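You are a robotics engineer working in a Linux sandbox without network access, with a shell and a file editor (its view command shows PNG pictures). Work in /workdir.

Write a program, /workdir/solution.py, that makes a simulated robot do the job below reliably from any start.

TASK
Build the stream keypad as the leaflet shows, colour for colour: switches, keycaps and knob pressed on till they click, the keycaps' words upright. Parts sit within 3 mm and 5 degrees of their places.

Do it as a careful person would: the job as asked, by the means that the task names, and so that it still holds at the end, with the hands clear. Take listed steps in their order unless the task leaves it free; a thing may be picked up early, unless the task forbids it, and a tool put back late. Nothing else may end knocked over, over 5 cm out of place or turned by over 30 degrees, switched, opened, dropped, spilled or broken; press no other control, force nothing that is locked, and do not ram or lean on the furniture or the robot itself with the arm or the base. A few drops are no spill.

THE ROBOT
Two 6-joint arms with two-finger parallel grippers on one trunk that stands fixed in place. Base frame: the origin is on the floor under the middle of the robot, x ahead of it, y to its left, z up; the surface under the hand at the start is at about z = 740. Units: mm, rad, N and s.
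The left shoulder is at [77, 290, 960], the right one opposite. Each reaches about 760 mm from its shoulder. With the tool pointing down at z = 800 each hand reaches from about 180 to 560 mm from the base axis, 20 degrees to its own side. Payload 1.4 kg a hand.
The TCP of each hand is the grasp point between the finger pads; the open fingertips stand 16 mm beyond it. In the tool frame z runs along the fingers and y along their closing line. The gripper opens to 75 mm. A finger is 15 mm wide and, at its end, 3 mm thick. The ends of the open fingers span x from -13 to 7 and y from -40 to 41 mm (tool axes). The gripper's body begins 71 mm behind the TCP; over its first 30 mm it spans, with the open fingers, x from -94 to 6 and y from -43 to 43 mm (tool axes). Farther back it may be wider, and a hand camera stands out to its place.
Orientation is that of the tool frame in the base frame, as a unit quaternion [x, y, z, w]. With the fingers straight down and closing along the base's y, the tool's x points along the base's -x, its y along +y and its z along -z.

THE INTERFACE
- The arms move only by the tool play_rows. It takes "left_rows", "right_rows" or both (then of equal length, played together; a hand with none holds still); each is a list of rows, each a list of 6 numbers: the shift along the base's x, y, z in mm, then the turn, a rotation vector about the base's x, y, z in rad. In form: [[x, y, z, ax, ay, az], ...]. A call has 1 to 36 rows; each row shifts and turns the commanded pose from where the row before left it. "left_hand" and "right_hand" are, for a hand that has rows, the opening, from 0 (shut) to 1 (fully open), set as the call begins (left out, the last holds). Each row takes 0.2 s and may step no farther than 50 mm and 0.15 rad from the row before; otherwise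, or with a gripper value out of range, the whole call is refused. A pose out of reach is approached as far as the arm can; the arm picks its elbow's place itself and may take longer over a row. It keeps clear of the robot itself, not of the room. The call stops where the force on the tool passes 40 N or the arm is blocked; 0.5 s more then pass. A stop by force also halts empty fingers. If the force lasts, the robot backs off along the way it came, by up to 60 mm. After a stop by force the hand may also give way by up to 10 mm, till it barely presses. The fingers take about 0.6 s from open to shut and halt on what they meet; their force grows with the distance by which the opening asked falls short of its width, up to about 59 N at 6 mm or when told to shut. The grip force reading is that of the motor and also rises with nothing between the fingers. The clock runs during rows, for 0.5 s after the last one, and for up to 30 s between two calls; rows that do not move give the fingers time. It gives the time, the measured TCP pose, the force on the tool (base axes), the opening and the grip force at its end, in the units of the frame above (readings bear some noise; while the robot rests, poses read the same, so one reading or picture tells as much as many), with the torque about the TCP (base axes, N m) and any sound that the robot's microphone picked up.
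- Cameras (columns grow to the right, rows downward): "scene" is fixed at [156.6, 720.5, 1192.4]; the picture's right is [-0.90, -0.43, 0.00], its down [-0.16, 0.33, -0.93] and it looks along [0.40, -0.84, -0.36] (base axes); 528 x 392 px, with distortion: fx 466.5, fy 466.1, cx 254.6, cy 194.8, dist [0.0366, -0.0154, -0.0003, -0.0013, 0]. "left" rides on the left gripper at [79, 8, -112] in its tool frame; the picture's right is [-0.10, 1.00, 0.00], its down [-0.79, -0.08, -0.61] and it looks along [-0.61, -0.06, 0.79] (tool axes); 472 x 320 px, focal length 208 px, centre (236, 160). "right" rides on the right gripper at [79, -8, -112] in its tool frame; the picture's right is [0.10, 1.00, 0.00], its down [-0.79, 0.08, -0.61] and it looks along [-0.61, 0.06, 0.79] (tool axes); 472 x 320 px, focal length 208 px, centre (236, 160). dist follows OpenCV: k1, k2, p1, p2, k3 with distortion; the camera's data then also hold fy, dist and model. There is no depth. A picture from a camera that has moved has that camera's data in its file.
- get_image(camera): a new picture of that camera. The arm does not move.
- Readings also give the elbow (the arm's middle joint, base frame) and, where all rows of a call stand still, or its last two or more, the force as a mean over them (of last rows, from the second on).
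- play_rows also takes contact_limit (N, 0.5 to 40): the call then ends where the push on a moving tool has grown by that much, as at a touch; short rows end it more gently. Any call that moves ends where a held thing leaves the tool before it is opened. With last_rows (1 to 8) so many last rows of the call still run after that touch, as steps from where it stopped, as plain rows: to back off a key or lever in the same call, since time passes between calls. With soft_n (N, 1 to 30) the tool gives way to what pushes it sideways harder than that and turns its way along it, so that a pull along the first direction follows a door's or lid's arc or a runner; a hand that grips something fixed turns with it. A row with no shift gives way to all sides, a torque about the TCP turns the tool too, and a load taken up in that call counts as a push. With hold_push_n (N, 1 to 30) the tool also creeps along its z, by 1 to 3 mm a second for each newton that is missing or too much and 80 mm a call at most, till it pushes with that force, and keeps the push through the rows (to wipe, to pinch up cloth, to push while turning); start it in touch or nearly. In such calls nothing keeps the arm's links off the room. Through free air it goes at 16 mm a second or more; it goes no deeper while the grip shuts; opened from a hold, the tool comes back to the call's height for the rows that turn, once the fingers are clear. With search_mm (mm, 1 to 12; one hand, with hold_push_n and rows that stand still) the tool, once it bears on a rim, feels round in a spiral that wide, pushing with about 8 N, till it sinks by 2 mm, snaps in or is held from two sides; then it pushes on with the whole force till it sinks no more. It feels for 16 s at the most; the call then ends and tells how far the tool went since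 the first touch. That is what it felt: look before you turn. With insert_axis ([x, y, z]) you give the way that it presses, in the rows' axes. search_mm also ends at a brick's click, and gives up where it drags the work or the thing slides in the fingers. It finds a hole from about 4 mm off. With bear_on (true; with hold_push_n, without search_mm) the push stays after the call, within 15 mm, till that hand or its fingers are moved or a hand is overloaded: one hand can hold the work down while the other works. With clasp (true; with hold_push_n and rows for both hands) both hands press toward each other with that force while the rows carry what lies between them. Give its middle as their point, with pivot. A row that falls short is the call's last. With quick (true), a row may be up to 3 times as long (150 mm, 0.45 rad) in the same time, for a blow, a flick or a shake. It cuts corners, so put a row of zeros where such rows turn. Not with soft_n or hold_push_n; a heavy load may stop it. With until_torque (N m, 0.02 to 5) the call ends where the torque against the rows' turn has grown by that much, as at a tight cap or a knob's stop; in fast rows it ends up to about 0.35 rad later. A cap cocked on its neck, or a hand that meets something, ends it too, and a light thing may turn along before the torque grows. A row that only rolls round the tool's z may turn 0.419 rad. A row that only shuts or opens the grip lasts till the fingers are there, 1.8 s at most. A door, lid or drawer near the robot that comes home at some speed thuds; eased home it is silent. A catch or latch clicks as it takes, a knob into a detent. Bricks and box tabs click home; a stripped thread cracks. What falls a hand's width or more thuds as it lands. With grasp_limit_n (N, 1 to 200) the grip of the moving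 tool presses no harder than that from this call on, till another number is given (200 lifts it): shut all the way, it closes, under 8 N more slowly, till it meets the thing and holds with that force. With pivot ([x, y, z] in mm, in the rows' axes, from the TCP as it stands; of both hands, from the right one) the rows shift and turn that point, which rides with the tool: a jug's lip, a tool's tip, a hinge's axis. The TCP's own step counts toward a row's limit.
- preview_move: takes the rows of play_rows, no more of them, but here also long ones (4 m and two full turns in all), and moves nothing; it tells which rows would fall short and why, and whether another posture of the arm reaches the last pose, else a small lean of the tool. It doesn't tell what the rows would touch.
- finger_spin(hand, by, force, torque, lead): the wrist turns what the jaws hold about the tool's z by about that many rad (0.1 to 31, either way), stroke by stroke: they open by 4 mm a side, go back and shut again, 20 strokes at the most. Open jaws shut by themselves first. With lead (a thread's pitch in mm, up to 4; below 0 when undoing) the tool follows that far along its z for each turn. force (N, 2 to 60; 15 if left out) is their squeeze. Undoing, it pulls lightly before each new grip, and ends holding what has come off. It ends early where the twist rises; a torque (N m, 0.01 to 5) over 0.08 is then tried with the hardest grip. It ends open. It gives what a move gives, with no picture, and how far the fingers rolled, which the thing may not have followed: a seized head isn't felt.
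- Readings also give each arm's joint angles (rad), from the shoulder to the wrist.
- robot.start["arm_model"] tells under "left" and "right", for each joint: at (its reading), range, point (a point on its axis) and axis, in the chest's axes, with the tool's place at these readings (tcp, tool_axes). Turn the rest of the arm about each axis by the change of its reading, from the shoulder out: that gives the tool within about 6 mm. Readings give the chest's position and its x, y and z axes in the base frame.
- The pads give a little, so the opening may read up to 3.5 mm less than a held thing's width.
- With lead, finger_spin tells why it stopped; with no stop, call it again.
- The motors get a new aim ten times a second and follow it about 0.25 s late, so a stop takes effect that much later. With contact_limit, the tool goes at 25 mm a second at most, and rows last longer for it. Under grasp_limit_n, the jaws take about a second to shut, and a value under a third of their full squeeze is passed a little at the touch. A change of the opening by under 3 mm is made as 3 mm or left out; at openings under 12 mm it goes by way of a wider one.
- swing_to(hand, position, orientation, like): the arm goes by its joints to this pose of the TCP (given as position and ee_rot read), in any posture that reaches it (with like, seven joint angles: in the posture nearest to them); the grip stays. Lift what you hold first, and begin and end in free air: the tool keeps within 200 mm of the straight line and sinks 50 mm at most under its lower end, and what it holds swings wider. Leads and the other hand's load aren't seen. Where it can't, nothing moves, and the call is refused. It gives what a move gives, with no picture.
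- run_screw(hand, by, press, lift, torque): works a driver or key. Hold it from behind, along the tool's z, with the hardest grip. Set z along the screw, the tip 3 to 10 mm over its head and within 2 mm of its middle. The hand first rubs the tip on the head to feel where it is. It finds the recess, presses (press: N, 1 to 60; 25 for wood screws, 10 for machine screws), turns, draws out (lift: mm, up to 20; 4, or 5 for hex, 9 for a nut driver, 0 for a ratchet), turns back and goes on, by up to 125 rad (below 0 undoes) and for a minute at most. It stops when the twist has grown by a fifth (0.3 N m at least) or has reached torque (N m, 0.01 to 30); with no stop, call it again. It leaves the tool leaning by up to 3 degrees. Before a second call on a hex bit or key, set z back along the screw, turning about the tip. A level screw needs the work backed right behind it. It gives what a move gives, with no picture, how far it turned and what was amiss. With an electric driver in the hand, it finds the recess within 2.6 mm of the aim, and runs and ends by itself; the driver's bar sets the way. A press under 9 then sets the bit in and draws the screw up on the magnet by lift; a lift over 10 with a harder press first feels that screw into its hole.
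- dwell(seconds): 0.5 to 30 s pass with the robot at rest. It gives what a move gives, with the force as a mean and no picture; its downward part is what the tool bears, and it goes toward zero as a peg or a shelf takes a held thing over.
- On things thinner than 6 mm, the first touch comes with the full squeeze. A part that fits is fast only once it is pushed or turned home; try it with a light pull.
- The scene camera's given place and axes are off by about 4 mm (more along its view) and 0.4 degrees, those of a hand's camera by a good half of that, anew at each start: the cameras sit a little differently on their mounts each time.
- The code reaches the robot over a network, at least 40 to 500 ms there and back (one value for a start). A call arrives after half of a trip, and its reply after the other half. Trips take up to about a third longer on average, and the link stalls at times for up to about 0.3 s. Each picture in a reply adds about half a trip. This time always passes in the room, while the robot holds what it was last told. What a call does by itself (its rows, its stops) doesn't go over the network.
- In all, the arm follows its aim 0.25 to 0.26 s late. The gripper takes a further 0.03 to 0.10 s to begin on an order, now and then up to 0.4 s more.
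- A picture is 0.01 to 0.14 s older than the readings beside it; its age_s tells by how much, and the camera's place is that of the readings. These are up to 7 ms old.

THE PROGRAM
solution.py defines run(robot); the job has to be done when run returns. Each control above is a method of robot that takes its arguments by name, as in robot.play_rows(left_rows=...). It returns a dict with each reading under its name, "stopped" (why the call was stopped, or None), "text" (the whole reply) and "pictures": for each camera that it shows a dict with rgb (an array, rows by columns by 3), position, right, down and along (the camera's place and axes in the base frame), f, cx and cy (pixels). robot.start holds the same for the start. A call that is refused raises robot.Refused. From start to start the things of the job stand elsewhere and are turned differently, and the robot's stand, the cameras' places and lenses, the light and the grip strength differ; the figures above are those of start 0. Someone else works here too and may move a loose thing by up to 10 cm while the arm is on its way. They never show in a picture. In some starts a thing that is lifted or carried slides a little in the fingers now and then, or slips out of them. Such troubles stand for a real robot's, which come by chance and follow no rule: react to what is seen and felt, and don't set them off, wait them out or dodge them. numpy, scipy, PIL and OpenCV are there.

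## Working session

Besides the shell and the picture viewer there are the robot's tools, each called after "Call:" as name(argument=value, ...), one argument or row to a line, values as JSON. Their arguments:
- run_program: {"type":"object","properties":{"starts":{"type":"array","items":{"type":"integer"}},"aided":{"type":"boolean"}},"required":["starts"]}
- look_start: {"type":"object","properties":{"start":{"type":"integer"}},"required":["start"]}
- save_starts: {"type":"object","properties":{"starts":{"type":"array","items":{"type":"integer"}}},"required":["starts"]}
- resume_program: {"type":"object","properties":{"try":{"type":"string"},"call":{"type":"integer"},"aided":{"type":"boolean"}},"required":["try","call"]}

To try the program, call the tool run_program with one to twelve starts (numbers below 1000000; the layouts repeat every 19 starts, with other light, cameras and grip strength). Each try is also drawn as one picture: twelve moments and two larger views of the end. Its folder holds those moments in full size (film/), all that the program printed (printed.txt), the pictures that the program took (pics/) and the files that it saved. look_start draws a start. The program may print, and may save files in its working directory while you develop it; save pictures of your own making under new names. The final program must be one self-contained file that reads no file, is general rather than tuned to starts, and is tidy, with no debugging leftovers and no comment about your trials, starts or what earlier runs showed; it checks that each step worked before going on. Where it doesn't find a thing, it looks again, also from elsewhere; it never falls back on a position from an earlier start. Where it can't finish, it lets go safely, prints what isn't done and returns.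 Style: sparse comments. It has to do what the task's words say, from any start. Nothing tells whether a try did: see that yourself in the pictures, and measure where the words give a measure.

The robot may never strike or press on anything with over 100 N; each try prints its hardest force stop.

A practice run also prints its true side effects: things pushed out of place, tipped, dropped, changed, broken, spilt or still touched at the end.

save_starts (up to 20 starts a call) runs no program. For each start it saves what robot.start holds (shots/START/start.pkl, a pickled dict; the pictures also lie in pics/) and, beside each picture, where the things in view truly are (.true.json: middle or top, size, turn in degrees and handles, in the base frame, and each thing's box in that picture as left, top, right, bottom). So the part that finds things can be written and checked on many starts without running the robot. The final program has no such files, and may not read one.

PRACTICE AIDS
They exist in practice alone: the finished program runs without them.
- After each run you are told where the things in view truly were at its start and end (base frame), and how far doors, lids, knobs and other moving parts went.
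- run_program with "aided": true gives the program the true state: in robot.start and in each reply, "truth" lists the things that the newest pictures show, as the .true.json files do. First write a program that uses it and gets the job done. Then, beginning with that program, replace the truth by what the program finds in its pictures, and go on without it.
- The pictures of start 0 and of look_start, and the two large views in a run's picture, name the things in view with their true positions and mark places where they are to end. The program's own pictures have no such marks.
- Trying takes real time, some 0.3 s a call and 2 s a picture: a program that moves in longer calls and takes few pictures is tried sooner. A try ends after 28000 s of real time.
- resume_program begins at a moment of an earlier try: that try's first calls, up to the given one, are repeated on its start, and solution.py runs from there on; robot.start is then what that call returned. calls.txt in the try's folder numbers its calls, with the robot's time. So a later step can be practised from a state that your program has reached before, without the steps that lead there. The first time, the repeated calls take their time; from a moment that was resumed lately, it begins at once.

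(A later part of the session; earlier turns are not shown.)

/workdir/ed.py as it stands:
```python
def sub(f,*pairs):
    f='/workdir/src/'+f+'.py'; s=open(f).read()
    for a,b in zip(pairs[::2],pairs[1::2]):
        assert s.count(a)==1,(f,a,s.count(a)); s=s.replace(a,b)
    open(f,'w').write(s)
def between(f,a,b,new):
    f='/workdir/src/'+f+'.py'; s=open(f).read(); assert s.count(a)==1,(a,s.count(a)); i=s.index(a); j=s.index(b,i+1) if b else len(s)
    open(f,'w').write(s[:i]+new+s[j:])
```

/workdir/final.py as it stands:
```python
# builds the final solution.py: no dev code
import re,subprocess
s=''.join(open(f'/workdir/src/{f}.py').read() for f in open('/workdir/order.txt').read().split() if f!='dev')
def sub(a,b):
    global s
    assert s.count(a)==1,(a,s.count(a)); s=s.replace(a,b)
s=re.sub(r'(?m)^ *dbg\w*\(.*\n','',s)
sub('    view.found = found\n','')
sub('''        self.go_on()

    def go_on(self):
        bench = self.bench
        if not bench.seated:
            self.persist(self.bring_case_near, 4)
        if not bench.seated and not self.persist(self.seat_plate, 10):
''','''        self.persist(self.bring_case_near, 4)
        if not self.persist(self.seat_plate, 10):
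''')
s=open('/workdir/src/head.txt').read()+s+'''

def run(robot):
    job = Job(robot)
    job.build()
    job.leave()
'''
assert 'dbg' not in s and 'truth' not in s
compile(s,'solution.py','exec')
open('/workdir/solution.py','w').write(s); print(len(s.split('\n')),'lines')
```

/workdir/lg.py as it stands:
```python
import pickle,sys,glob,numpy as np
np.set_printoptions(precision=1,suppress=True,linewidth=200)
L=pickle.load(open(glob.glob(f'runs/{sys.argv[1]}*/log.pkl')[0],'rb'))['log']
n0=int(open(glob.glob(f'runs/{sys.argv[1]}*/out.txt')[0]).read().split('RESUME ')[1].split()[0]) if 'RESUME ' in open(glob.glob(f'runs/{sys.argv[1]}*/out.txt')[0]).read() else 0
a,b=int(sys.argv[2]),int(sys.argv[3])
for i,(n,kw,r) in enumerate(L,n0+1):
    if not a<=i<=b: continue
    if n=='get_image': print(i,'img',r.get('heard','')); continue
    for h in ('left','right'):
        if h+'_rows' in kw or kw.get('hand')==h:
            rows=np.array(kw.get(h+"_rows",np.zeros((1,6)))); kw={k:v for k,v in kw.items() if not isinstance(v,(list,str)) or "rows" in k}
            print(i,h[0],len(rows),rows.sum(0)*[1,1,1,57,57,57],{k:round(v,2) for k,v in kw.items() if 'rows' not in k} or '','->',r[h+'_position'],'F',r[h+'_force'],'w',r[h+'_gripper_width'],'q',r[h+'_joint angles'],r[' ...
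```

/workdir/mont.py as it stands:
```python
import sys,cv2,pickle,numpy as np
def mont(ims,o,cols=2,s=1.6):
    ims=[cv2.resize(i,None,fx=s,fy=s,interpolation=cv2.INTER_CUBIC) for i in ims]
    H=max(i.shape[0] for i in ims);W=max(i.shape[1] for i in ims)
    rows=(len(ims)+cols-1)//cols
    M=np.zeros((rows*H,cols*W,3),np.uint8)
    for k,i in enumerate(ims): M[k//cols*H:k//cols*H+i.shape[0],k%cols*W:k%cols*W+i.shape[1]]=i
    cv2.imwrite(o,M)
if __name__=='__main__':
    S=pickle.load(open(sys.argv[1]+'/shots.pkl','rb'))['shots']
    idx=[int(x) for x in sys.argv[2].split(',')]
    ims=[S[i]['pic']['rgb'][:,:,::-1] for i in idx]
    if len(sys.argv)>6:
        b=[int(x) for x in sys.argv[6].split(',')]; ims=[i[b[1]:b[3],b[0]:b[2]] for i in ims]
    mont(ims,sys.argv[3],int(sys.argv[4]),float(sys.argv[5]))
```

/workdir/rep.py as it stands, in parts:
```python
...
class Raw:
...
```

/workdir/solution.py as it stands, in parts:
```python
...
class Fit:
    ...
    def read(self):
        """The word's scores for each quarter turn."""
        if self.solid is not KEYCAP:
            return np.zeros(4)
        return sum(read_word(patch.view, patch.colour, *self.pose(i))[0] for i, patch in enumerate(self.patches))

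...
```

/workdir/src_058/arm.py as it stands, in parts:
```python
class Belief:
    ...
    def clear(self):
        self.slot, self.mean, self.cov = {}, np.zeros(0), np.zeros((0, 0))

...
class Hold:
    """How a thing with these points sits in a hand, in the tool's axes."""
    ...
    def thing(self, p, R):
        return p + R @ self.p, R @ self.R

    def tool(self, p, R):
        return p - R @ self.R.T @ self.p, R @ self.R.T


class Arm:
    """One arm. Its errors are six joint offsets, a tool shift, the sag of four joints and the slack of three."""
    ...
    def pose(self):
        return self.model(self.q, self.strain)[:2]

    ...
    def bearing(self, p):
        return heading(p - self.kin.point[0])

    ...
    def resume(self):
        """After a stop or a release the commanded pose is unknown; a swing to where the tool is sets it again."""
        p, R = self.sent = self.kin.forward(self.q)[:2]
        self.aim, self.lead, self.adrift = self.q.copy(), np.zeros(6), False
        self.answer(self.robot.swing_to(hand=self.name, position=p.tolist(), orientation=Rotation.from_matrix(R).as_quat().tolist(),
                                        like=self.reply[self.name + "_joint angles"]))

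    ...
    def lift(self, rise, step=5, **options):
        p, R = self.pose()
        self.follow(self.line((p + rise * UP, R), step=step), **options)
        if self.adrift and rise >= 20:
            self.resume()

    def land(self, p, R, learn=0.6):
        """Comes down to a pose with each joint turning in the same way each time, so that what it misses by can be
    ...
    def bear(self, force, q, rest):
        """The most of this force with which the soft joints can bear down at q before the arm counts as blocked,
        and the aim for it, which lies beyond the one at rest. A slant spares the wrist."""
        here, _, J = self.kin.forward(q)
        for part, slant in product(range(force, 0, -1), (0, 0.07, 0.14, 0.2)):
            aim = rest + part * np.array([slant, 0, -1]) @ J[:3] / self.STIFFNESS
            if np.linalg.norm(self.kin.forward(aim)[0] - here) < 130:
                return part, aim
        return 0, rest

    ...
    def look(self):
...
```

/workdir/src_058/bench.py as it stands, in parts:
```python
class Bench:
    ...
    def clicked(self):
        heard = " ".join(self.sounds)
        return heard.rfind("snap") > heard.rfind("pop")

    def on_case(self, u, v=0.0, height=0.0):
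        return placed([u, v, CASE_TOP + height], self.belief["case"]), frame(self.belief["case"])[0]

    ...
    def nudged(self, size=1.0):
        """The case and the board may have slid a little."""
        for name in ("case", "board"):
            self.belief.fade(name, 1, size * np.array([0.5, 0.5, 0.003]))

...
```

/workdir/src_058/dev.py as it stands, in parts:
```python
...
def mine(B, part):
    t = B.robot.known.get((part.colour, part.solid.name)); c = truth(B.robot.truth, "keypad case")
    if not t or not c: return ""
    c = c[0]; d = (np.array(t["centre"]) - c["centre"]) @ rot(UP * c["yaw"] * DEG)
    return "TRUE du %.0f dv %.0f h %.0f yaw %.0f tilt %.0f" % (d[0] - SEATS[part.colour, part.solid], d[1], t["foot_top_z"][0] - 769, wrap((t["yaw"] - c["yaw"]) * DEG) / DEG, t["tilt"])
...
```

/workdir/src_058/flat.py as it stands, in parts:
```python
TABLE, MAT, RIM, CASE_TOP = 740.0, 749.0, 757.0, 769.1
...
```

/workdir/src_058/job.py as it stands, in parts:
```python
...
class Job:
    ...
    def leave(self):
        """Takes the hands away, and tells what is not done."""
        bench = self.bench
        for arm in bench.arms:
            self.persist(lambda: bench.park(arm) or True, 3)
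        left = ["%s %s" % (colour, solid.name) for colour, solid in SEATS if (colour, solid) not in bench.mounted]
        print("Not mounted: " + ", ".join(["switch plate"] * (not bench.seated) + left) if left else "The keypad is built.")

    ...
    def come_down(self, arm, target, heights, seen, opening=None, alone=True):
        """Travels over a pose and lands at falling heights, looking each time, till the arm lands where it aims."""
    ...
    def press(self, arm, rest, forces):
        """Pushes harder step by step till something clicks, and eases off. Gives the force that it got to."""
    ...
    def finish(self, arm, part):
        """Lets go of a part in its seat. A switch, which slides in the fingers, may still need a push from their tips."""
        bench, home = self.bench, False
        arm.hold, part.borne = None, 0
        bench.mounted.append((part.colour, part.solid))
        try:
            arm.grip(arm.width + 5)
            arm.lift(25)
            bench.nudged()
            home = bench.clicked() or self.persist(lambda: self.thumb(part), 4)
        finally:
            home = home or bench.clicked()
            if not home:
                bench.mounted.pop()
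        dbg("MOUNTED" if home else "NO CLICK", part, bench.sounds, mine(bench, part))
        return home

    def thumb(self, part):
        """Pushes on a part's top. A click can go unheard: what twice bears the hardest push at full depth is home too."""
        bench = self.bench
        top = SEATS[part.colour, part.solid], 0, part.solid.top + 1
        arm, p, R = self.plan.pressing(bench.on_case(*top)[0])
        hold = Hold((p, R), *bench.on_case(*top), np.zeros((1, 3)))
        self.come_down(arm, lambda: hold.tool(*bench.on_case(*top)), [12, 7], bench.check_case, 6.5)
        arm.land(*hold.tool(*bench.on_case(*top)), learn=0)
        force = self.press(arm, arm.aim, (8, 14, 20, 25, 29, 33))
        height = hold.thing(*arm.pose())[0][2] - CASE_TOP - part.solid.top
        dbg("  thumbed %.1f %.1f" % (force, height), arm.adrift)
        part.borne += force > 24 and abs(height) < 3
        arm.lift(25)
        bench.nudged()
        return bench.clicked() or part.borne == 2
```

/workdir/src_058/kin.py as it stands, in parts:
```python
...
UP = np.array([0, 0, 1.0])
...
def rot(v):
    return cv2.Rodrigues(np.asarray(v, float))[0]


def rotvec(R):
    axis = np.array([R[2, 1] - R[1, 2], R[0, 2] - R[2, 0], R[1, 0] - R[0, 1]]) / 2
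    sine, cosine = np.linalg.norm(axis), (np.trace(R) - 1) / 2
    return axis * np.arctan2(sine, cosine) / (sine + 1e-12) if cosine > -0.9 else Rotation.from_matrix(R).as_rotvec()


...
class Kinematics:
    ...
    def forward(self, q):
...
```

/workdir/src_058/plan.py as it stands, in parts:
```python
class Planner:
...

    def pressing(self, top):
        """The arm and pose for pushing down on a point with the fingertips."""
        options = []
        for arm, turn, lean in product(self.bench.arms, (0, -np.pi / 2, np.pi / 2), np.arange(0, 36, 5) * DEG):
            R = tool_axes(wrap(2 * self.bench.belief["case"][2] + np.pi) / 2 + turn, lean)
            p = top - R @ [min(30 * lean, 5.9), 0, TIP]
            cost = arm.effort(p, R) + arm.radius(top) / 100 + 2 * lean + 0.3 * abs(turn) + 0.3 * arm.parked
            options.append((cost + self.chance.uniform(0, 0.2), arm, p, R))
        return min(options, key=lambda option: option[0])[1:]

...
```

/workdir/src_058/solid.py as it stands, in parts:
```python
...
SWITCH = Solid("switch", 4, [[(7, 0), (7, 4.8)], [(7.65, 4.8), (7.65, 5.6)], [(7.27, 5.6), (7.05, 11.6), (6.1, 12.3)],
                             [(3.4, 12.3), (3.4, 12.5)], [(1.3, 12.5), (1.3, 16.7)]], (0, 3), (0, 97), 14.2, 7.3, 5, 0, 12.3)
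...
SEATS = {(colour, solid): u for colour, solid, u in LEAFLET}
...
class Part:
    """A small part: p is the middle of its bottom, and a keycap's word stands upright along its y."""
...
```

```bash
cd /workdir && python final.py; d=$(ls -d runs/* | tail -1); echo $d; cat $d/out.txt | cut -c1-200
```

```text
2082 lines
runs/059_start83
437 RESUME 437
441   hover 12 [1.1 2.3 4.5] [-0.2  0.4  0.6]
443   hover 7 [-0.4 -0.7 -0.8] [0.7 1.  0.2]
444    bear 8 0
445   press 8 [-0.4  0.8 13.1] 6.1 []
445    bear 14 0
446   press 14 [-1.2  0.6 19.6] 6.1 []
446    bear 20 0.07
447   press 20 [-3.4 -1.3 23.7] 6.1 ['snap']
447    bear 2 0
448   thumbed 23.7 3.7 False
450 ['snap'] TRUE du 0 dv 0 h 0 yaw -1 tilt 0 [([532.0, -26.0, 766.0], -90.0, 0)] [([629.0, 43.0, 748.0], -89.0, 0)]
```

```bash
cd /workdir && ls -d runs/* | tail -3 && wc -l solution.py && diff -rq src src_058; cat > t36.py <<'E'
import glob,re
rows=[]
for d in sorted(glob.glob('runs/05[5-9]_start*')):
    try: L=open(d+'/out.txt').read().split('\n')
    except: continue
    seq=[];hov=''
    for l in L:
        if 'hover' in l: hov=l.split('hover')[1].split(']')[0]; seq=[]
        m=re.search(r'press (\d+) \[ *(\S+) +(\S+) +(\S+) *\] (\S+) (.*)',l)
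        if m and float(m[5])<8: seq.append((int(m[1]),float(m[4].rstrip(']')),'snap' in m[6],m[5]))
        m=re.search(r'thumbed (\S+) (\S+)',l)
        if m: rows.append((float(m[2]),d[5:],l.split()[0],m[1],seq[-1] if seq else None,hov))
for r in sorted(rows): print(*r)
E
python t36.py
```

```text
runs/058_start93
runs/058_start94
runs/059_start83
2081 solution.py
-0.9 058_start87 328 15.6 (14, 15.6, True, '6.1')  7 [-1.2 -0.6 -0.9
-0.6 058_start76 463 22.0 (20, 22.0, True, '7.2')  7 [-1.2 -0.1  0.3
-0.5 058_start87 235 21.8 (20, 21.8, True, '6.4')  7 [ 2.7  2.  -0.4
-0.5 058_start87 376 21.8 (20, 21.8, True, '5.9')  7 [-0.3 -0.5  0. 
-0.4 058_start88 234 21.2 (20, 21.2, True, '6.7')  7 [ 0.  -0.1  0.3
-0.4 058_start89 175 23.4 (20, 23.4, True, '6.2')  7 [ 0.5 -0.1  0.2
-0.3 058_start81 305 22.2 (20, 22.2, True, '6.8')  7 [0.3 0.4 0.4
-0.2 058_start80 419 21.2 (20, 21.2, True, '6.1')  7 [-0.1  0.   0.3
-0.2 058_start88 343 21.1 (20, 21.1, True, '5.8')  7 [-0.4  0.8 -0.4
-0.2 058_start92 158 22.0 (20, 22.0, True, '6.6')  7 [0.3 0.4 0.5
-0.1 058_start80 335 21.8 (20, 21.8, True, '6.4')  7 [0.2 0.6 0.8
-0.1 058_start83 542 22.0 (20, 22.0, True, '6.5')  7 [-0.9 -0.7 -1.4
-0.1 058_start87 429 16.2 (14, 16.2, True, '6.8')  7 [-0.  -0.7 -0.2
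-0.1 058_start88 386 17.2 (14, 17.2, True, '6.1')  7 [0.4 0.6 0.2
-0.1 058_start89 351 22.3 (20, 22.3, True, '6.2')  7 [0.7 0.4 0.9
-0.1 058_start92 292 17.0 (14, 17.0, True, '6.3')  7 [0.  0.5 0. 
-0.1 058_start92 338 21.5 (20, 21.5, True, '6.3')  7 [-0.3 -0.7  0.1
-0.1 058_start93 400 23.1 (20, 23.1, True, '6.6')  7 [-0.  -0.3  0.3
0.0 058_start89 221 22.2 (20, 22.2, True, '6.5')  7 [-0.1 -0.3  0.4
-0.0 058_start89 305 22.2 (20, 22.2, True, '6.2')  7 [-0.6  0.3  0.2
0.1 058_start83 416 25.8 (20, 22.6, False, '6.5')  7 [ 0.3 -0.7  0.3
0.1 058_start86 173 22.9 (20, 22.9, True, '6.2')  7 [ 0.7 -0.  -0.6
0.2 058_start80 217 23.2 (20, 23.2, True, '6.1')  7 [-0.7  0.6 -0.8
0.2 058_start83 436 24.2 (20, 21.1, False, '6.5')  7 [-0.1  0.9 -1.9
0.2 058_start86 381 22.1 (20, 22.1, True, '7.0')  7 [0.2 0.1 0.1
0.2 058_start88 292 26.9 (25, 26.9, True, '6.5')  7 [ 0.  -0.7  0.3
0.2 058_start94 258 22.9 (20, 22.9, True, '6.7')  7 [ 0.2 -0.6  0.3
0.4 055_start58 753 26.4 (25, 25.6, False, '6.4')  7 [-1.4  2.5 -1.7
0.4 058_start78 332 22.0 (20, 22.0, True, '6.6')  7 [-1.   0.5 -0.2
0.4 058_start78 563 22.2 (20, 22.2, True, '6.2')  7 [0.7 0.8 1.3
0.5 055_start58 767 26.4 (25, 24.8, False, '6.4')  7 [-0.3  0.6 -0.6
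0.5 058_start93 155 16.8 (14, 16.8, True, '7.3')  7 [0.9 0.1 1.2
0.7 058_start78 394 16.3 (14, 16.3, True, '6.5')  7 [-0.9  0.8  0.1
0.7 058_start81 444 12.2 (8, 12.2, True, '7.1')  7 [-0.5 -0.5 -1.9
0.7 058_start93 240 16.9 (14, 16.9, True, '6.6')  7 [ 0.3  0.5 -0.3
0.9 055_start58 851 28.9 (25, 27.4, False, '6.2')  7 [-0.4 -0.2  0.4
0.9 058_start78 454 23.3 (20, 23.3, True, '6.3')  7 [0.9 0.1 0.9
1.2 055_start58 835 30.1 (25, 27.3, False, '6.2')  7 [0.7 0.  0.4
3.7 059_start83 448 23.7 (20, 23.7, True, '6.1')  7 [-0.4 -0.7 -0.8
4.2 058_start83 347 18.9 (14, 18.9, True, '6.1')  7 [-0.9 -0.7 -0.3
5.3 058_start83 235 18.8 (14, 18.8, True, '6.1')  7 [-1.1  0.6  0.2
```

```bash
cd /workdir && grep -h "MOUNTED.*keycap" runs/05[1-8]*/out.txt | sed 's/.*yaw \(\S*\) tilt \(\S*\)/\1 \2/' | sed 's/-0/0/' | sort -n | uniq -c; echo; grep -h "MOUNTED.*switch" runs/05[1-8]*/out.txt | sed 's/.*yaw \(\S*\) tilt \(\S*\)/\1/' | awk '{print (($1+405)%90)-45}' | sort -n | uniq -c; grep -n "bear(" src/*.py; sed -n 1,200p src/flat.py | grep -n "TIP\|def finger" ; grep -n "TIP *=" src/*.py; grep -n -A14 "def finger_hulls" src/*.py | cut -c1-180
```

```text
      1 -3 0
      7 -2 0
     39 -1 0
     94 0 0
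     23 1 0
      2 2 0

      2 -2
     29 -1
    102 0
     31 1
      1 2
src/arm.py:250:    def bear(self, force, q, rest):
src/arm.py:262:        part, aim = self.bear(force, self.q, rest)
src/plan.py:50:                    cost += 0.8 * (26 - arm.bear(26, q, q)[0])
src/edges.py:5:TIP = 14.1
src/edges.py:93:def finger_hulls(width):
src/edges.py-94-    tip = [(5.9, 0, TIP), (5.9, 2.7, TIP), (-6.1, 0, TIP), (-6.1, 2.7, TIP)]
src/edges.py-95-    knee = [(6.5, 0, -15), (6.5, 7.5, -15), (-31, 0, -15), (-31, 5, -15)]
src/edges.py-96-    base = [(9, 0, -66), (9, 27, -66), (9, 24, -52), (-90, 0, -60)]
src/edges.py-97-    return [(np.array(part, float) + [0, width / 2, 0]) * [1, side, 1]
src/edges.py-98-            for side in (-1, 1) for part in (tip + knee, knee + base)]
src/edges.py-99-
src/edges.py-100-
src/edges.py-101-def cover(view, hulls, grow=0):
src/edges.py-102-    mask = np.zeros(view.size[::-1], np.uint8)
src/edges.py-103-    for points in hulls:
src/edges.py-104-        depth = (points - view.at) @ view.axes[:, 2] - 10
src/edges.py-105-        ahead, behind = np.flatnonzero(depth > 0), np.flatnonzero(depth <= 0)
src/edges.py-106-        cuts = [points[i] + (points[k] - points[i]) * depth[i] / (depth[i] - depth[k]) for i, k in product(ahead, behind)]
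src/edges.py-107-        if len(ahead):
```

```bash
cd /workdir && cat > /tmp/e.py <<'E'
import sys; sys.path.insert(0,'/workdir')
from ed import *
sub('arm', '''        and the aim for it, which lies beyond the one at rest. A slant spares the wrist."""
        here, _, J = self.kin.forward(q)
        for part, slant in product(range(force, 0, -1), (0, 0.07, 0.14, 0.2)):
            aim = rest + part * np.array([slant, 0, -1]) @ J[:3] / self.STIFFNESS
''', '''        and the aim for it, which lies beyond the one at rest. The arm is stiffer against a push that slants outward."""
        here, _, J = self.kin.forward(q)
        outward = rot(UP * self.bearing(here))[:, 0]
        for part, slant in product(range(force, 0, -1), np.linspace(0, 0.35, 6)):
            aim = rest + part * (slant * outward - UP) @ J[:3] / self.STIFFNESS
''')
sub('plan', '0.8 * (26 - arm.bear(26, q, q)[0])', '0.8 * (32 - arm.bear(32, q, q)[0])',
 '''    def pressing(self, top):
        """The arm and pose for pushing down on a point with the fingertips."""''', '''    def pressing(self, top, edge):
        """The arm and pose for pushing down on a point with the fingertips, at most this far toward their lower edge."""''',
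 'min(30 * lean, 5.9)', 'min(30 * lean, edge)')
sub('job', '''        arm.hold, part.borne = None, 0
''', '''        arm.hold, part.pushes = None, []
''', 'self.thumb(part), 4)', 'self.thumb(part), 6)')
between('job', '    def thumb(self, part):', None, '') if False else None
s=open('/workdir/src/job.py').read()
i=s.index('    def thumb(self, part):')
s=s[:i]+'''    def thumb(self, part):
        """Pushes on a part, by turns astride its stem and on its very top. A click can go unheard: what twice bears
        the hardest push at full depth is home too."""
        bench, solid = self.bench, part.solid
        level, opening, edge = (solid.seat + solid.height, 0, 2.5) if len(part.pushes) % 2 else (solid.top, 6.5, 5.9)
        top = SEATS[part.colour, solid], 0, level + 1
        arm, p, R = self.plan.pressing(bench.on_case(*top)[0], edge)
        hold = Hold((p, R), *bench.on_case(*top), np.zeros((1, 3)))
        self.come_down(arm, lambda: hold.tool(*bench.on_case(*top)), [12, 7], bench.check_case, opening)
        arm.land(*hold.tool(*bench.on_case(*top)), learn=0)
        force = self.press(arm, arm.aim, (8, 14, 20, 25, 29, 32))
        height = hold.thing(*arm.pose())[0][2] - CASE_TOP - level
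        dbg("  thumbed %.1f %.1f" % (force, height), arm.adrift, opening, hold.thing(*arm.pose())[0] - bench.on_case(*top)[0])
        part.pushes.append(force > 28 and abs(height) < 3)
        arm.lift(25)
        bench.nudged()
        return bench.clicked() or sum(part.pushes) == 2
'''
open('/workdir/src/job.py','w').write(s)
E
cat ed.py; python /tmp/e.py; diff -r src src_058 | grep -c '^[<>]'; cat > m3.py <<'E'
def main(robot):
    J = resume(robot, "058_start83/ck_blueswitch.pkl"); dbg("RESUME", robot.n)
    for colour, pushes in (("blue", [False]), ("blue", []), ("blue", [False]), ("red", []), ("red", [False]), ("yellow", [False])):
        part = Part(colour, [0, 0, 0]); part.solid = SWITCH; part.pushes = list(pushes)
        J.bench.sounds.clear()
        J.thumb(part)
        J.bench.look(J.bench.arms[0] if J.bench.arms[1].parked else J.bench.arms[1])
        dbg(colour, part.pushes, J.bench.sounds, mine(J.bench, part), tr(J.bench, "keypad case"), tr(J.bench, "keypad work board"))
    J.leave()
E
./build.sh m3.py
```

```text
def sub(f,*pairs):
    f='/workdir/src/'+f+'.py'; s=open(f).read()
    for a,b in zip(pairs[::2],pairs[1::2]):
        assert s.count(a)==1,(f,a,s.count(a)); s=s.replace(a,b)
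    open(f,'w').write(s)
def between(f,a,b,new):
    f='/workdir/src/'+f+'.py'; s=open(f).read(); assert s.count(a)==1,(a,s.count(a)); i=s.index(a); j=s.index(b,i+1) if b else len(s)
    open(f,'w').write(s[:i]+new+s[j:])
41
```

Call:
resume_program(
  try="058_start83",
  call=437,
  aided=true,
)

```text
start 83: the program ran to its end; ended at 1167 s after 115 calls; force stops 0; side effects: none; picture: runs/060_start83/film.png
truly, at the start (base frame, mm): keypad case middle [633.0, 43.0, 766.0], turned -89.0 degrees; switch plate middle [723.0, 44.0, 759.0], turned -89.0 degrees; keypad switch middle [507.0, -49.0, 757.0], turned 115.0 degrees; stream keycap middle [548.0, 262.0, 754.0], turned -68.0 degrees; keypad switch middle [416.0, 188.0, 748.0], turned -89.0 degrees; stream keycap middle [609.0, -165.0, 754.0], turned 139.0 degrees; keypad switch middle [546.0, 15.0, 757.0], turned -82.0 degrees; stream keycap middle [389.0, -20.0, 745.0], turned 64.0 degrees; keypad switch middle [550.0, -268.0, 747.0], turned -108.0 degrees; stream keycap middle [525.0, -213.0, 754.0], turned 26.0 degrees; keypad switch middle [415.0, 151.0, 748.0], turned -120.0 degrees; stream keycap middle [435.0, 0.0, 745.0], turned 142.0 degrees; keypad switch middle [449.0, 184.0, 747.0], turned -159.0 degrees; stream keycap middle [585.0, 249.0, 754.0], turned 116.0 degrees; volume knob middle [425.0, -71.0, 748.0], turned -70.0 degrees
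truly, at the end (base frame, mm): keypad case middle [532.0, -26.0, 766.0], turned -90.0 degrees; switch plate middle [532.0, -9.0, 771.0], turned -90.0 degrees; keypad switch middle [533.0, 51.0, 777.0], turned 179.0 degrees; stream keycap middle [548.0, 261.0, 754.0], turned -68.0 degrees; keypad switch middle [532.0, 27.0, 777.0], turned -90.0 degrees; stream keycap middle [609.0, -165.0, 754.0], turned 139.0 degrees; keypad switch middle [532.0, 3.0, 777.0], turned -90.0 degrees; stream keycap middle [389.0, -20.0, 745.0], turned 64.0 degrees; keypad switch middle [550.0, -268.0, 747.0], turned -108.0 degrees; stream keycap middle [525.0, -213.0, 754.0], turned 26.0 degrees; keypad switch middle [415.0, 151.0, 748.0], turned -120.0 degrees; stream keycap middle [435.0, 0.0, 745.0], turned 142.0 degrees; stream keycap middle [584.0, 249.0, 754.0], turned 116.0 degrees; volume knob middle [425.0, -71.0, 748.0], turned -70.0 degrees
Not mounted: green switch, purple switch, orange switch, white keycap, green keycap, orange keycap, red keycap, blue keycap, yellow keycap, teal knob
```

```bash
cd /workdir && python final.py; d=$(ls -d runs/* | tail -1); echo $d; cat $d/out.txt | cut -c1-200
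```

```text
2085 lines
runs/060_start83
437 RESUME 437
441   hover 12 [0.9 2.  4.1] [-0.6  0.1  0.6]
443   hover 7 [0.4 0.4 1.2] [0.4 0.7 0.4]
445   hover 7 [ 0.4 -0.8  0.2] [0.2 0.5 1.7]
447   press 8 [ 0.2  1.7 13.6] 0.0 []
448   press 14 [-1.2  1.2 17.5] 0.0 []
449   press 20 [-4.5 -1.2 22.9] 0.0 ['snap']
450   thumbed 22.9 -0.3 False 0 [-2.5 -1.1 -1.3]
452 blue [False, np.False_] ['snap'] TRUE du 0 dv 0 h 0 yaw 0 tilt 0 [([532.0, -26.0, 766.0], -90.0, 0)] [([629.0, 43.0, 748.0], -89.0, 0)]
456   hover 12 [-2.7 -1.2 -2.6] [-3.  -1.3  1.8]
458   hover 7 [1.8 1.6 1.9] [-0.5  0.3  1.9]
460   hover 7 [ 0.8 -1.1 -0.9] [0.5 0.9 0.8]
462   press 8 [-2.4 -0.1  9.9] 6.1 []
463   press 14 [-3.3 -0.9 16.9] 6.1 []
464   press 20 [-0.6  0.4 23.1] 6.1 []
465   press 25 [-6.  -2.6 26.8] 6.1 []
466 STOP right stopped in row 5 (right hand): the arm was blocked (hand on something outside); the commanded pose is now the measured one [-1.6 -0.4  4.5]
466   thumbed 4.5 0.2 True 6.5 [-1.4  0.7 -0.8]
469 blue [np.False_] [] TRUE du 0 dv 0 h 0 yaw 0 tilt 0 [([532.0, -26.0, 766.0], -90.0, 0)] [([629.0, 43.0, 748.0], -89.0, 0)]
473   hover 12 [0.6 2.  3.4] [-0.3  0.4  1.4]
475   hover 7 [-0.9 -0.5  1.2] [-1.8 -0.5  1.2]
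477   hover 7 [ 0.5 -0.7 -2.2] [0.3 0.9 1.6]
479   hover 7 [-1.3  0.7 -1.7] [0.1 1.  2. ]
481   hover 7 [-1.3  0.4  1.7] [-1.7 -1.2  1.4]
483   press 8 [-3.4 -1.1  9.6] 0.0 []
484   press 14 [-1.4  0.5 17.5] 0.0 []
485   press 20 [-1.5  0.6 23.5] 0.0 []
486   press 25 [-5.4 -2.8 26.8] 0.0 []
487 STOP right stopped in row 5 (right hand): the arm was blocked (hand on something outside); the commanded pose is now the measured one [-1.4  0.2  5.6]
487   thumbed 5.6 1.4 True 0 [0.6 1.2 0.4]
490 blue [False, np.False_] [] TRUE du 0 dv 0 h 0 yaw 0 tilt 0 [([532.0, -26.0, 766.0], -90.0, 0)] [([629.0, 43.0, 748.0], -89.0, 0)]
495   hover 12 [-0.3  0.   0.3] [-0.1  0.9  1.9]
497   hover 7 [-1.5  0.8 -1.9] [-1.9  0.4  1. ]
499   hover 7 [-2.5  1.2 -4.6] [-2.4  0.   1.1]
501   hover 7 [ 0.4  1.6 -1.6] [-2.3 -0.2  1.5]
503   hover 7 [-0.1 -1.1  3. ] [-0.1 -0.6  0.9]
505   press 8 [-1.2  0.2 10.5] 6.8 []
506   press 14 [-0.6 -0.2 17.5] 6.8 []
507   press 20 [-2.9  1.5 22.9] 6.8 []
508   press 25 [-4.5  2.3 27.1] 6.8 []
509 STOP left stopped in row 6 (left hand): the arm was blocked (hand on something outside); the commanded pose is now the measured one [-3.3  1.8 30.9]
509   thumbed 30.9 1.1 True 6.5 [ 0.4 -0.2  0.1]
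512 red [np.True_] [] TRUE du 0 dv 0 h 0 yaw -91 tilt 0 [([532.0, -26.0, 766.0], -90.0, 0)] [([629.0, 43.0, 748.0], -89.0, 0)]
516   hover 12 [ 0.8 -0.9 -0.3] [-1.7  0.5  1. ]
518   hover 7 [0.5 0.5 1. ] [ 0.6 -0.1  1.4]
520   hover 7 [ 0.1  2.2 -1.1] [-1.1  0.6  2.1]
522   hover 7 [ 0.9 -2.1  2.6] [ 0.  -0.5  1.2]
524   hover 7 [0.3 0.3 0.4] [-1.   0.3  2.1]
526   press 8 [-5.2  3.1 11. ] 0.0 []
527   press 14 [-1.2  1.1 17.5] 0.0 []
528   press 20 [-2.4  1.2 23.7] 0.0 []
529   press 25 [-2.3  1.4 28.2] 0.0 []
530 STOP left stopped in row 5 (left hand): the arm was blocked (hand on something outside); the commanded pose is now the measured one [ 1.1 -0.4  0.6]
530   thumbed 0.6 -1.9 True 0 [-3.4  3.7 -2.9]
533 red [False, np.False_] [] TRUE du 0 dv 0 h 0 yaw -91 tilt 0 [([532.0, -26.0, 766.0], -90.0, 0)] [([629.0, 43.0, 748.0], -89.0, 0)]
537   hover 12 [ 0.8  2.1 -0.2] [0.  0.1 1.4]
539   hover 7 [ 1.  -0.5  0.3] [-0.8 -1.2  1.7]
541   hover 7 [0.3 0.7 0.4] [ 0.1 -0.7  1.7]
543   press 8 [-5.   2.6 11.2] 0.0 []
544   press 14 [-1.9  0.8 16.9] 0.0 []
545   press 20 [-2.8  0.8 23.3] 0.0 []
546   press 25 [-3.7  0.9 28.5] 0.0 []
547 STOP left stopped in row 5 (left hand): the arm was blocked (hand on something outside); the commanded pose is now the measured one [-2.8  1.7  4.5]
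547   thumbed 4.5 1.6 True 0 [-2.1 -1.1  0.6]
550 yellow [False, np.False_] [] TRUE du 0 dv 0 h 0 yaw 0 tilt 0 [([532.0, -26.0, 766.0], -90.0, 0)] [([629.0, 43.0, 748.0], -89.0, 0)]
```

```bash
cd /workdir && python lg.py 060_start83 462 467 | cut -c1-330; python lg.py 060_start83 505 510 | cut -c1-330; python lg.py 060_start83 526 531 | cut -c1-330; grep -n "def metas" -A12 lib2.py; cat > t37.py <<'E'
from rep import *
import rep
np.set_printoptions(precision=3,suppress=True,linewidth=200)
raw=Raw('060_start83'); raw.L=[None]*437+raw.L
spy=lib2.SPY=Spy(raw); J=resume(spy,'058_start83/ck_blueswitch.pkl'); raw.n=spy.n
lib2.dbg=lambda *a: None
_push=Arm.push
def push(self,force,rest,stay=2):
    q0=self.q.copy(); part,aim=self.bear(force,q0,rest)
    ok=_push(self,force,rest,stay)
    if force>=20:
        q=q0 if self.adrift else self.q
        p,R,_=self.kin.forward(q); p1,R1,_=self.kin.forward(aim)
        print(spy.n,self.name,force,part,'BLOCK' if self.adrift else 'ok   ','dq',aim-q,'lag',np.round(p1-p),'%.0f'%np.linalg.norm(p1-p),'ang %.3f'%np.linalg.norm(rotvec(R1@R.T)),'F',self.force,'aim2 %.3f lo %.3f'%(aim[2],self.kin.lo[2]))
    return ok
Arm.push=push
for colour, pushes in (("blue", [False]), ("blue", []), ("blue", [False]), ("red", []), ("red", [False]), ("yellow", [False])):
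    part = Part(colour, [0, 0, 0]); part.solid = SWITCH; part.pushes = list(pushes)
    J.bench.sounds.clear(); J.thumb(part)
    J.bench.look(J.bench.arms[0] if J.bench.arms[1].parked else J.bench.arms[1])
E
python t37.py
```

```text
462 r 6 [-26.1 -15.6 -38.2  -3.6   6.4   0.2]  -> [530.5, 1.5, 796.4] F [-1.4, -0.4, 9.0] w 6.1 q [0.59, 1.112, 0.0, 0.866, 0.792, 1.78, 0.576]  
463 r 6 [-20.5 -12.3 -25.7  -2.7   4.7   0.1]  -> [529.9, 1.6, 794.6] F [-3.1, -0.8, 17.3] w 6.1 q [0.59, 1.122, 0.0, 0.852, 0.805, 1.778, 0.574]  
464 r 6 [-21.  -12.7 -23.3  -2.6   4.5   0.1]  -> [527.6, 0.5, 791.4] F [-0.4, -0.4, 22.9] w 6.1 q [0.59, 1.129, 0.0, 0.85, 0.813, 1.778, 0.574]  
465 r 6 [ 16.7  12.6 -12.1   3.1  -4.   -0.7]  -> [529.7, 1.9, 792.5] F [-6.4, -3.0, 27.8] w 6.1 q [0.59, 1.131, 0.0, 0.843, 0.808, 1.777, 0.574]  
466 r 6 [14.6 10.9 -8.1  2.7 -3.5 -0.6]  -> [531.4, 2.8, 798.4] F [-1.6, -0.4, 4.5] w 6.1 q [0.592, 1.121, 0.0, 0.84, 0.81, 1.78, 0.574] stopped in row 5 (right hand): the arm was blocked (hand on something outside); the commanded pose is now the measured one 
467 r 8 [ 1.4  5.7 49.4  0.5 -2.   0.8]  -> [527.2, 2.8, 816.2] F [-0.5, -0.4, -2.9] w 6.1 q [0.595, 1.114, 0.0, 0.778, 0.899, 1.782, 0.572]  
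505 l 6 [-21.9  10.8 -33.1   2.6   5.3  -0.1]  -> [534.3, 54.2, 795.0] F [-1.2, -0.3, 11.2] w 6.8 q [0.487, 1.108, 0.0, 0.86, 0.895, 1.717, 0.476]  
506 l 6 [-17.1   8.5 -22.9   1.9   3.9   0. ]  -> [533.6, 54.7, 793.9] F [-0.8, -0.6, 18.6] w 6.8 q [0.487, 1.108, 0.0, 0.864, 0.892, 1.717, 0.476]  
507 l 6 [-18.1   9.  -21.4   1.8   3.9   0. ]  -> [533.0, 54.5, 792.7] F [-3.9, 2.1, 23.8] w 6.8 q [0.487, 1.119, 0.0, 0.85, 0.906, 1.719, 0.476]  
508 l 6 [ -2.9   0.8 -16.    0.    0.3   0.2]  -> [531.2, 55.6, 789.2] F [-4.9, 2.0, 28.6] w 6.8 q [0.487, 1.129, 0.0, 0.843, 0.915, 1.717, 0.476]  
509 l 6 [  5.3  -3.2 -11.8  -0.9  -1.5   0.3]  -> [535.2, 53.4, 796.3] F [0.1, -0.9, 7.1] w 6.8 q [0.487, 1.122, 0.0, 0.829, 0.916, 1.717, 0.476] stopped in row 6 (left hand): the arm was blocked (hand on something outside); the commanded pose is now the measured one 
510 l 8 [ 3.6 -6.3 46.9 -0.6 -2.1  0.7]  -> [527.7, 53.8, 808.8] F [0.6, 0.6, -2.0] w 6.8 q [0.492, 1.121, 0.0, 0.778, 1.004, 1.721, 0.487]  
526 l 6 [-21.   10.5 -32.5   2.6   5.1  -0.1]  -> [529.3, 55.8, 798.5] F [-4.6, 2.4, 12.0] w 0.0 q [0.487, 1.094, 0.0, 0.874, 0.909, 1.714, 0.478]  
527 l 6 [-16.5   8.3 -22.7   1.8   3.7   0. ]  -> [528.8, 56.0, 797.8] F [-1.3, 0.5, 17.9] w 0.0 q [0.487, 1.094, 0.0, 0.876, 0.909, 1.716, 0.476]  
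528 l 6 [-17.4   8.6 -21.1   1.8   3.8   0.1]  -> [527.6, 56.7, 796.4] F [-2.3, 0.5, 23.0] w 0.0 q [0.487, 1.098, 0.0, 0.873, 0.915, 1.714, 0.476]  
529 l 6 [ -2.3   0.8 -15.7   0.    0.2   0.2]  -> [525.9, 57.3, 793.0] F [-2.7, 2.0, 27.8] w 0.0 q [0.487, 1.1, 0.0, 0.885, 0.909, 1.714, 0.476]  
530 l 6 [  4.7  -2.9 -11.6  -0.8  -1.3   0.3]  -> [528.4, 57.0, 796.8] F [1.1, -0.4, 0.6] w 0.0 q [0.487, 1.096, 0.0, 0.874, 0.913, 1.717, 0.478] stopped in row 5 (left hand): the arm was blocked (hand on something outside); the commanded pose is now the measured one 
531 l 8 [ 2.4 -6.8 45.6 -0.7 -2.   0.3]  -> [522.6, 55.0, 814.3] F [-0.1, 0.4, -2.2] w 0.0 q [0.496, 1.077, 0.0, 0.841, 0.983, 1.717, 0.485]  
36:def metas(run):
37-    d=glob.glob(f'/workdir/runs/{run}*')[0]; M=pickle.load(open(d+'/log.pkl','rb'))['metas']
38-    fs=[f for f in sorted(glob.glob(d+'/pics/*.png'),key=lambda f:int(f.split('/')[-1].split('_')[0])) if not f.split('/')[-1].startswith('000')]
39-    L=pickle.load(open(d+'/log.pkl','rb'))['log']; txt=open(d+'/out.txt').read(); n0=int(txt.split('RESUME ')[1].split()[0]) if 'RESUME ' in txt else 0
40-    ns=[i for i,(n,_,_) in enumerate(L,n0+1) if n=='get_image']; fs=fs[len(fs)-len(ns):]; F=dict(zip(ns,fs))
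41-    for m in M: m['file']=F[m['n']]
42-    return {m['n']:m for m in M}
43-def view_of(m):
44-    v=View.__new__(View); v.rgb=cv2.imread(m['file'])[:,:,::-1].copy(); v.image=v.rgb.astype(np.float32); v.size=np.array([472,320])
45-    for k in ('at','axes','f','c','p','R','width'): setattr(v,k,m[k])
46-    v.fingers=cover(v,[h@v.R.T+v.p for h in finger_hulls(v.width)],1); v.fingers[218:]=255; v.gripper=cv2.dilate(v.fingers,np.ones((7,7),np.uint8)); v.meta=m
47-    return v
48-def drawn(m,s=1.6,rows=230):
449 right 20 20 ok    dq [-0.007  0.156  0.079  0.077 -0.026 -0.004] lag [-64. -42. -98.] 125 ang 0.314 F [-4.45 -1.16 22.94] aim2 0.932 lo 0.450
464 right 20 20 ok    dq [-0.008  0.154  0.07   0.091 -0.025 -0.009] lag [-65. -43. -95.] 123 ang 0.318 F [-0.61  0.38 23.08] aim2 0.919 lo 0.450
465 right 25 25 ok    dq [-0.007  0.173  0.076 -0.012 -0.03   0.004] lag [ -50.  -32. -109.] 124 ang 0.239 F [-6.04 -2.63 26.82] aim2 0.918 lo 0.450
466 right 29 29 BLOCK dq [-0.007  0.191  0.075 -0.103 -0.033  0.015] lag [ -36.  -21. -117.] 124 ang 0.164 F [-1.6 -0.4  4.5] aim2 0.917 lo 0.450
485 right 20 20 ok    dq [-0.008  0.154  0.077  0.088 -0.023 -0.006] lag [-65. -44. -97.] 125 ang 0.321 F [-1.54  0.63 23.46] aim2 0.935 lo 0.450
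486 right 25 25 ok    dq [-0.008  0.173  0.083 -0.011 -0.029  0.005] lag [ -52.  -33. -110.] 126 ang 0.246 F [-5.4 -2.8 26.8] aim2 0.935 lo 0.450
487 right 29 29 BLOCK dq [-0.008  0.191  0.082 -0.101 -0.033  0.016] lag [ -37.  -23. -119.] 126 ang 0.173 F [-1.4  0.2  5.6] aim2 0.933 lo 0.450
507 left 20 20 ok    dq [-0.005  0.16   0.056  0.057 -0.014  0.002] lag [-58.  31. -90.] 111 ang 0.273 F [-2.92  1.51 22.94] aim2 0.905 lo 0.450
508 left 25 25 ok    dq [-0.005  0.178  0.073  0.015 -0.015  0.006] lag [ -59.   31. -102.] 122 ang 0.266 F [-4.48  2.31 27.12] aim2 0.915 lo 0.450
509 left 29 29 BLOCK dq [-0.005  0.198  0.077 -0.04  -0.016  0.011] lag [ -54.   27. -114.] 129 ang 0.235 F [-3.33  1.81 30.89] aim2 0.920 lo 0.450
528 left 20 20 ok    dq [-0.002  0.151  0.076  0.023 -0.014 -0.002] lag [-55.  27. -90.] 109 ang 0.251 F [-2.42  1.19 23.69] aim2 0.949 lo 0.450
529 left 25 25 ok    dq [-0.002  0.177  0.076 -0.005 -0.015  0.002] lag [ -55.   27. -102.] 119 ang 0.248 F [-2.33  1.44 28.22] aim2 0.960 lo 0.450
530 left 29 29 BLOCK dq [-0.002  0.197  0.08  -0.056 -0.016  0.007] lag [ -51.   25. -114.] 127 ang 0.221 F [ 1.1 -0.4  0.6] aim2 0.964 lo 0.450
545 left 20 20 ok    dq [-0.005  0.153  0.083  0.061 -0.026 -0.003] lag [-65.  37. -95.] 121 ang 0.299 F [-2.79  0.82 23.28] aim2 1.039 lo 0.450
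546 left 25 25 ok    dq [-0.005  0.175  0.085 -0.006 -0.03   0.005] lag [ -57.   31. -106.] 125 ang 0.255 F [-3.73  0.93 28.49] aim2 1.044 lo 0.450
547 left 29 29 BLOCK dq [-0.005  0.191  0.081 -0.105 -0.034  0.016] lag [ -39.   19. -114.] 122 ang 0.169 F [-2.8  1.7  4.5] aim2 1.041 lo 0.450
```

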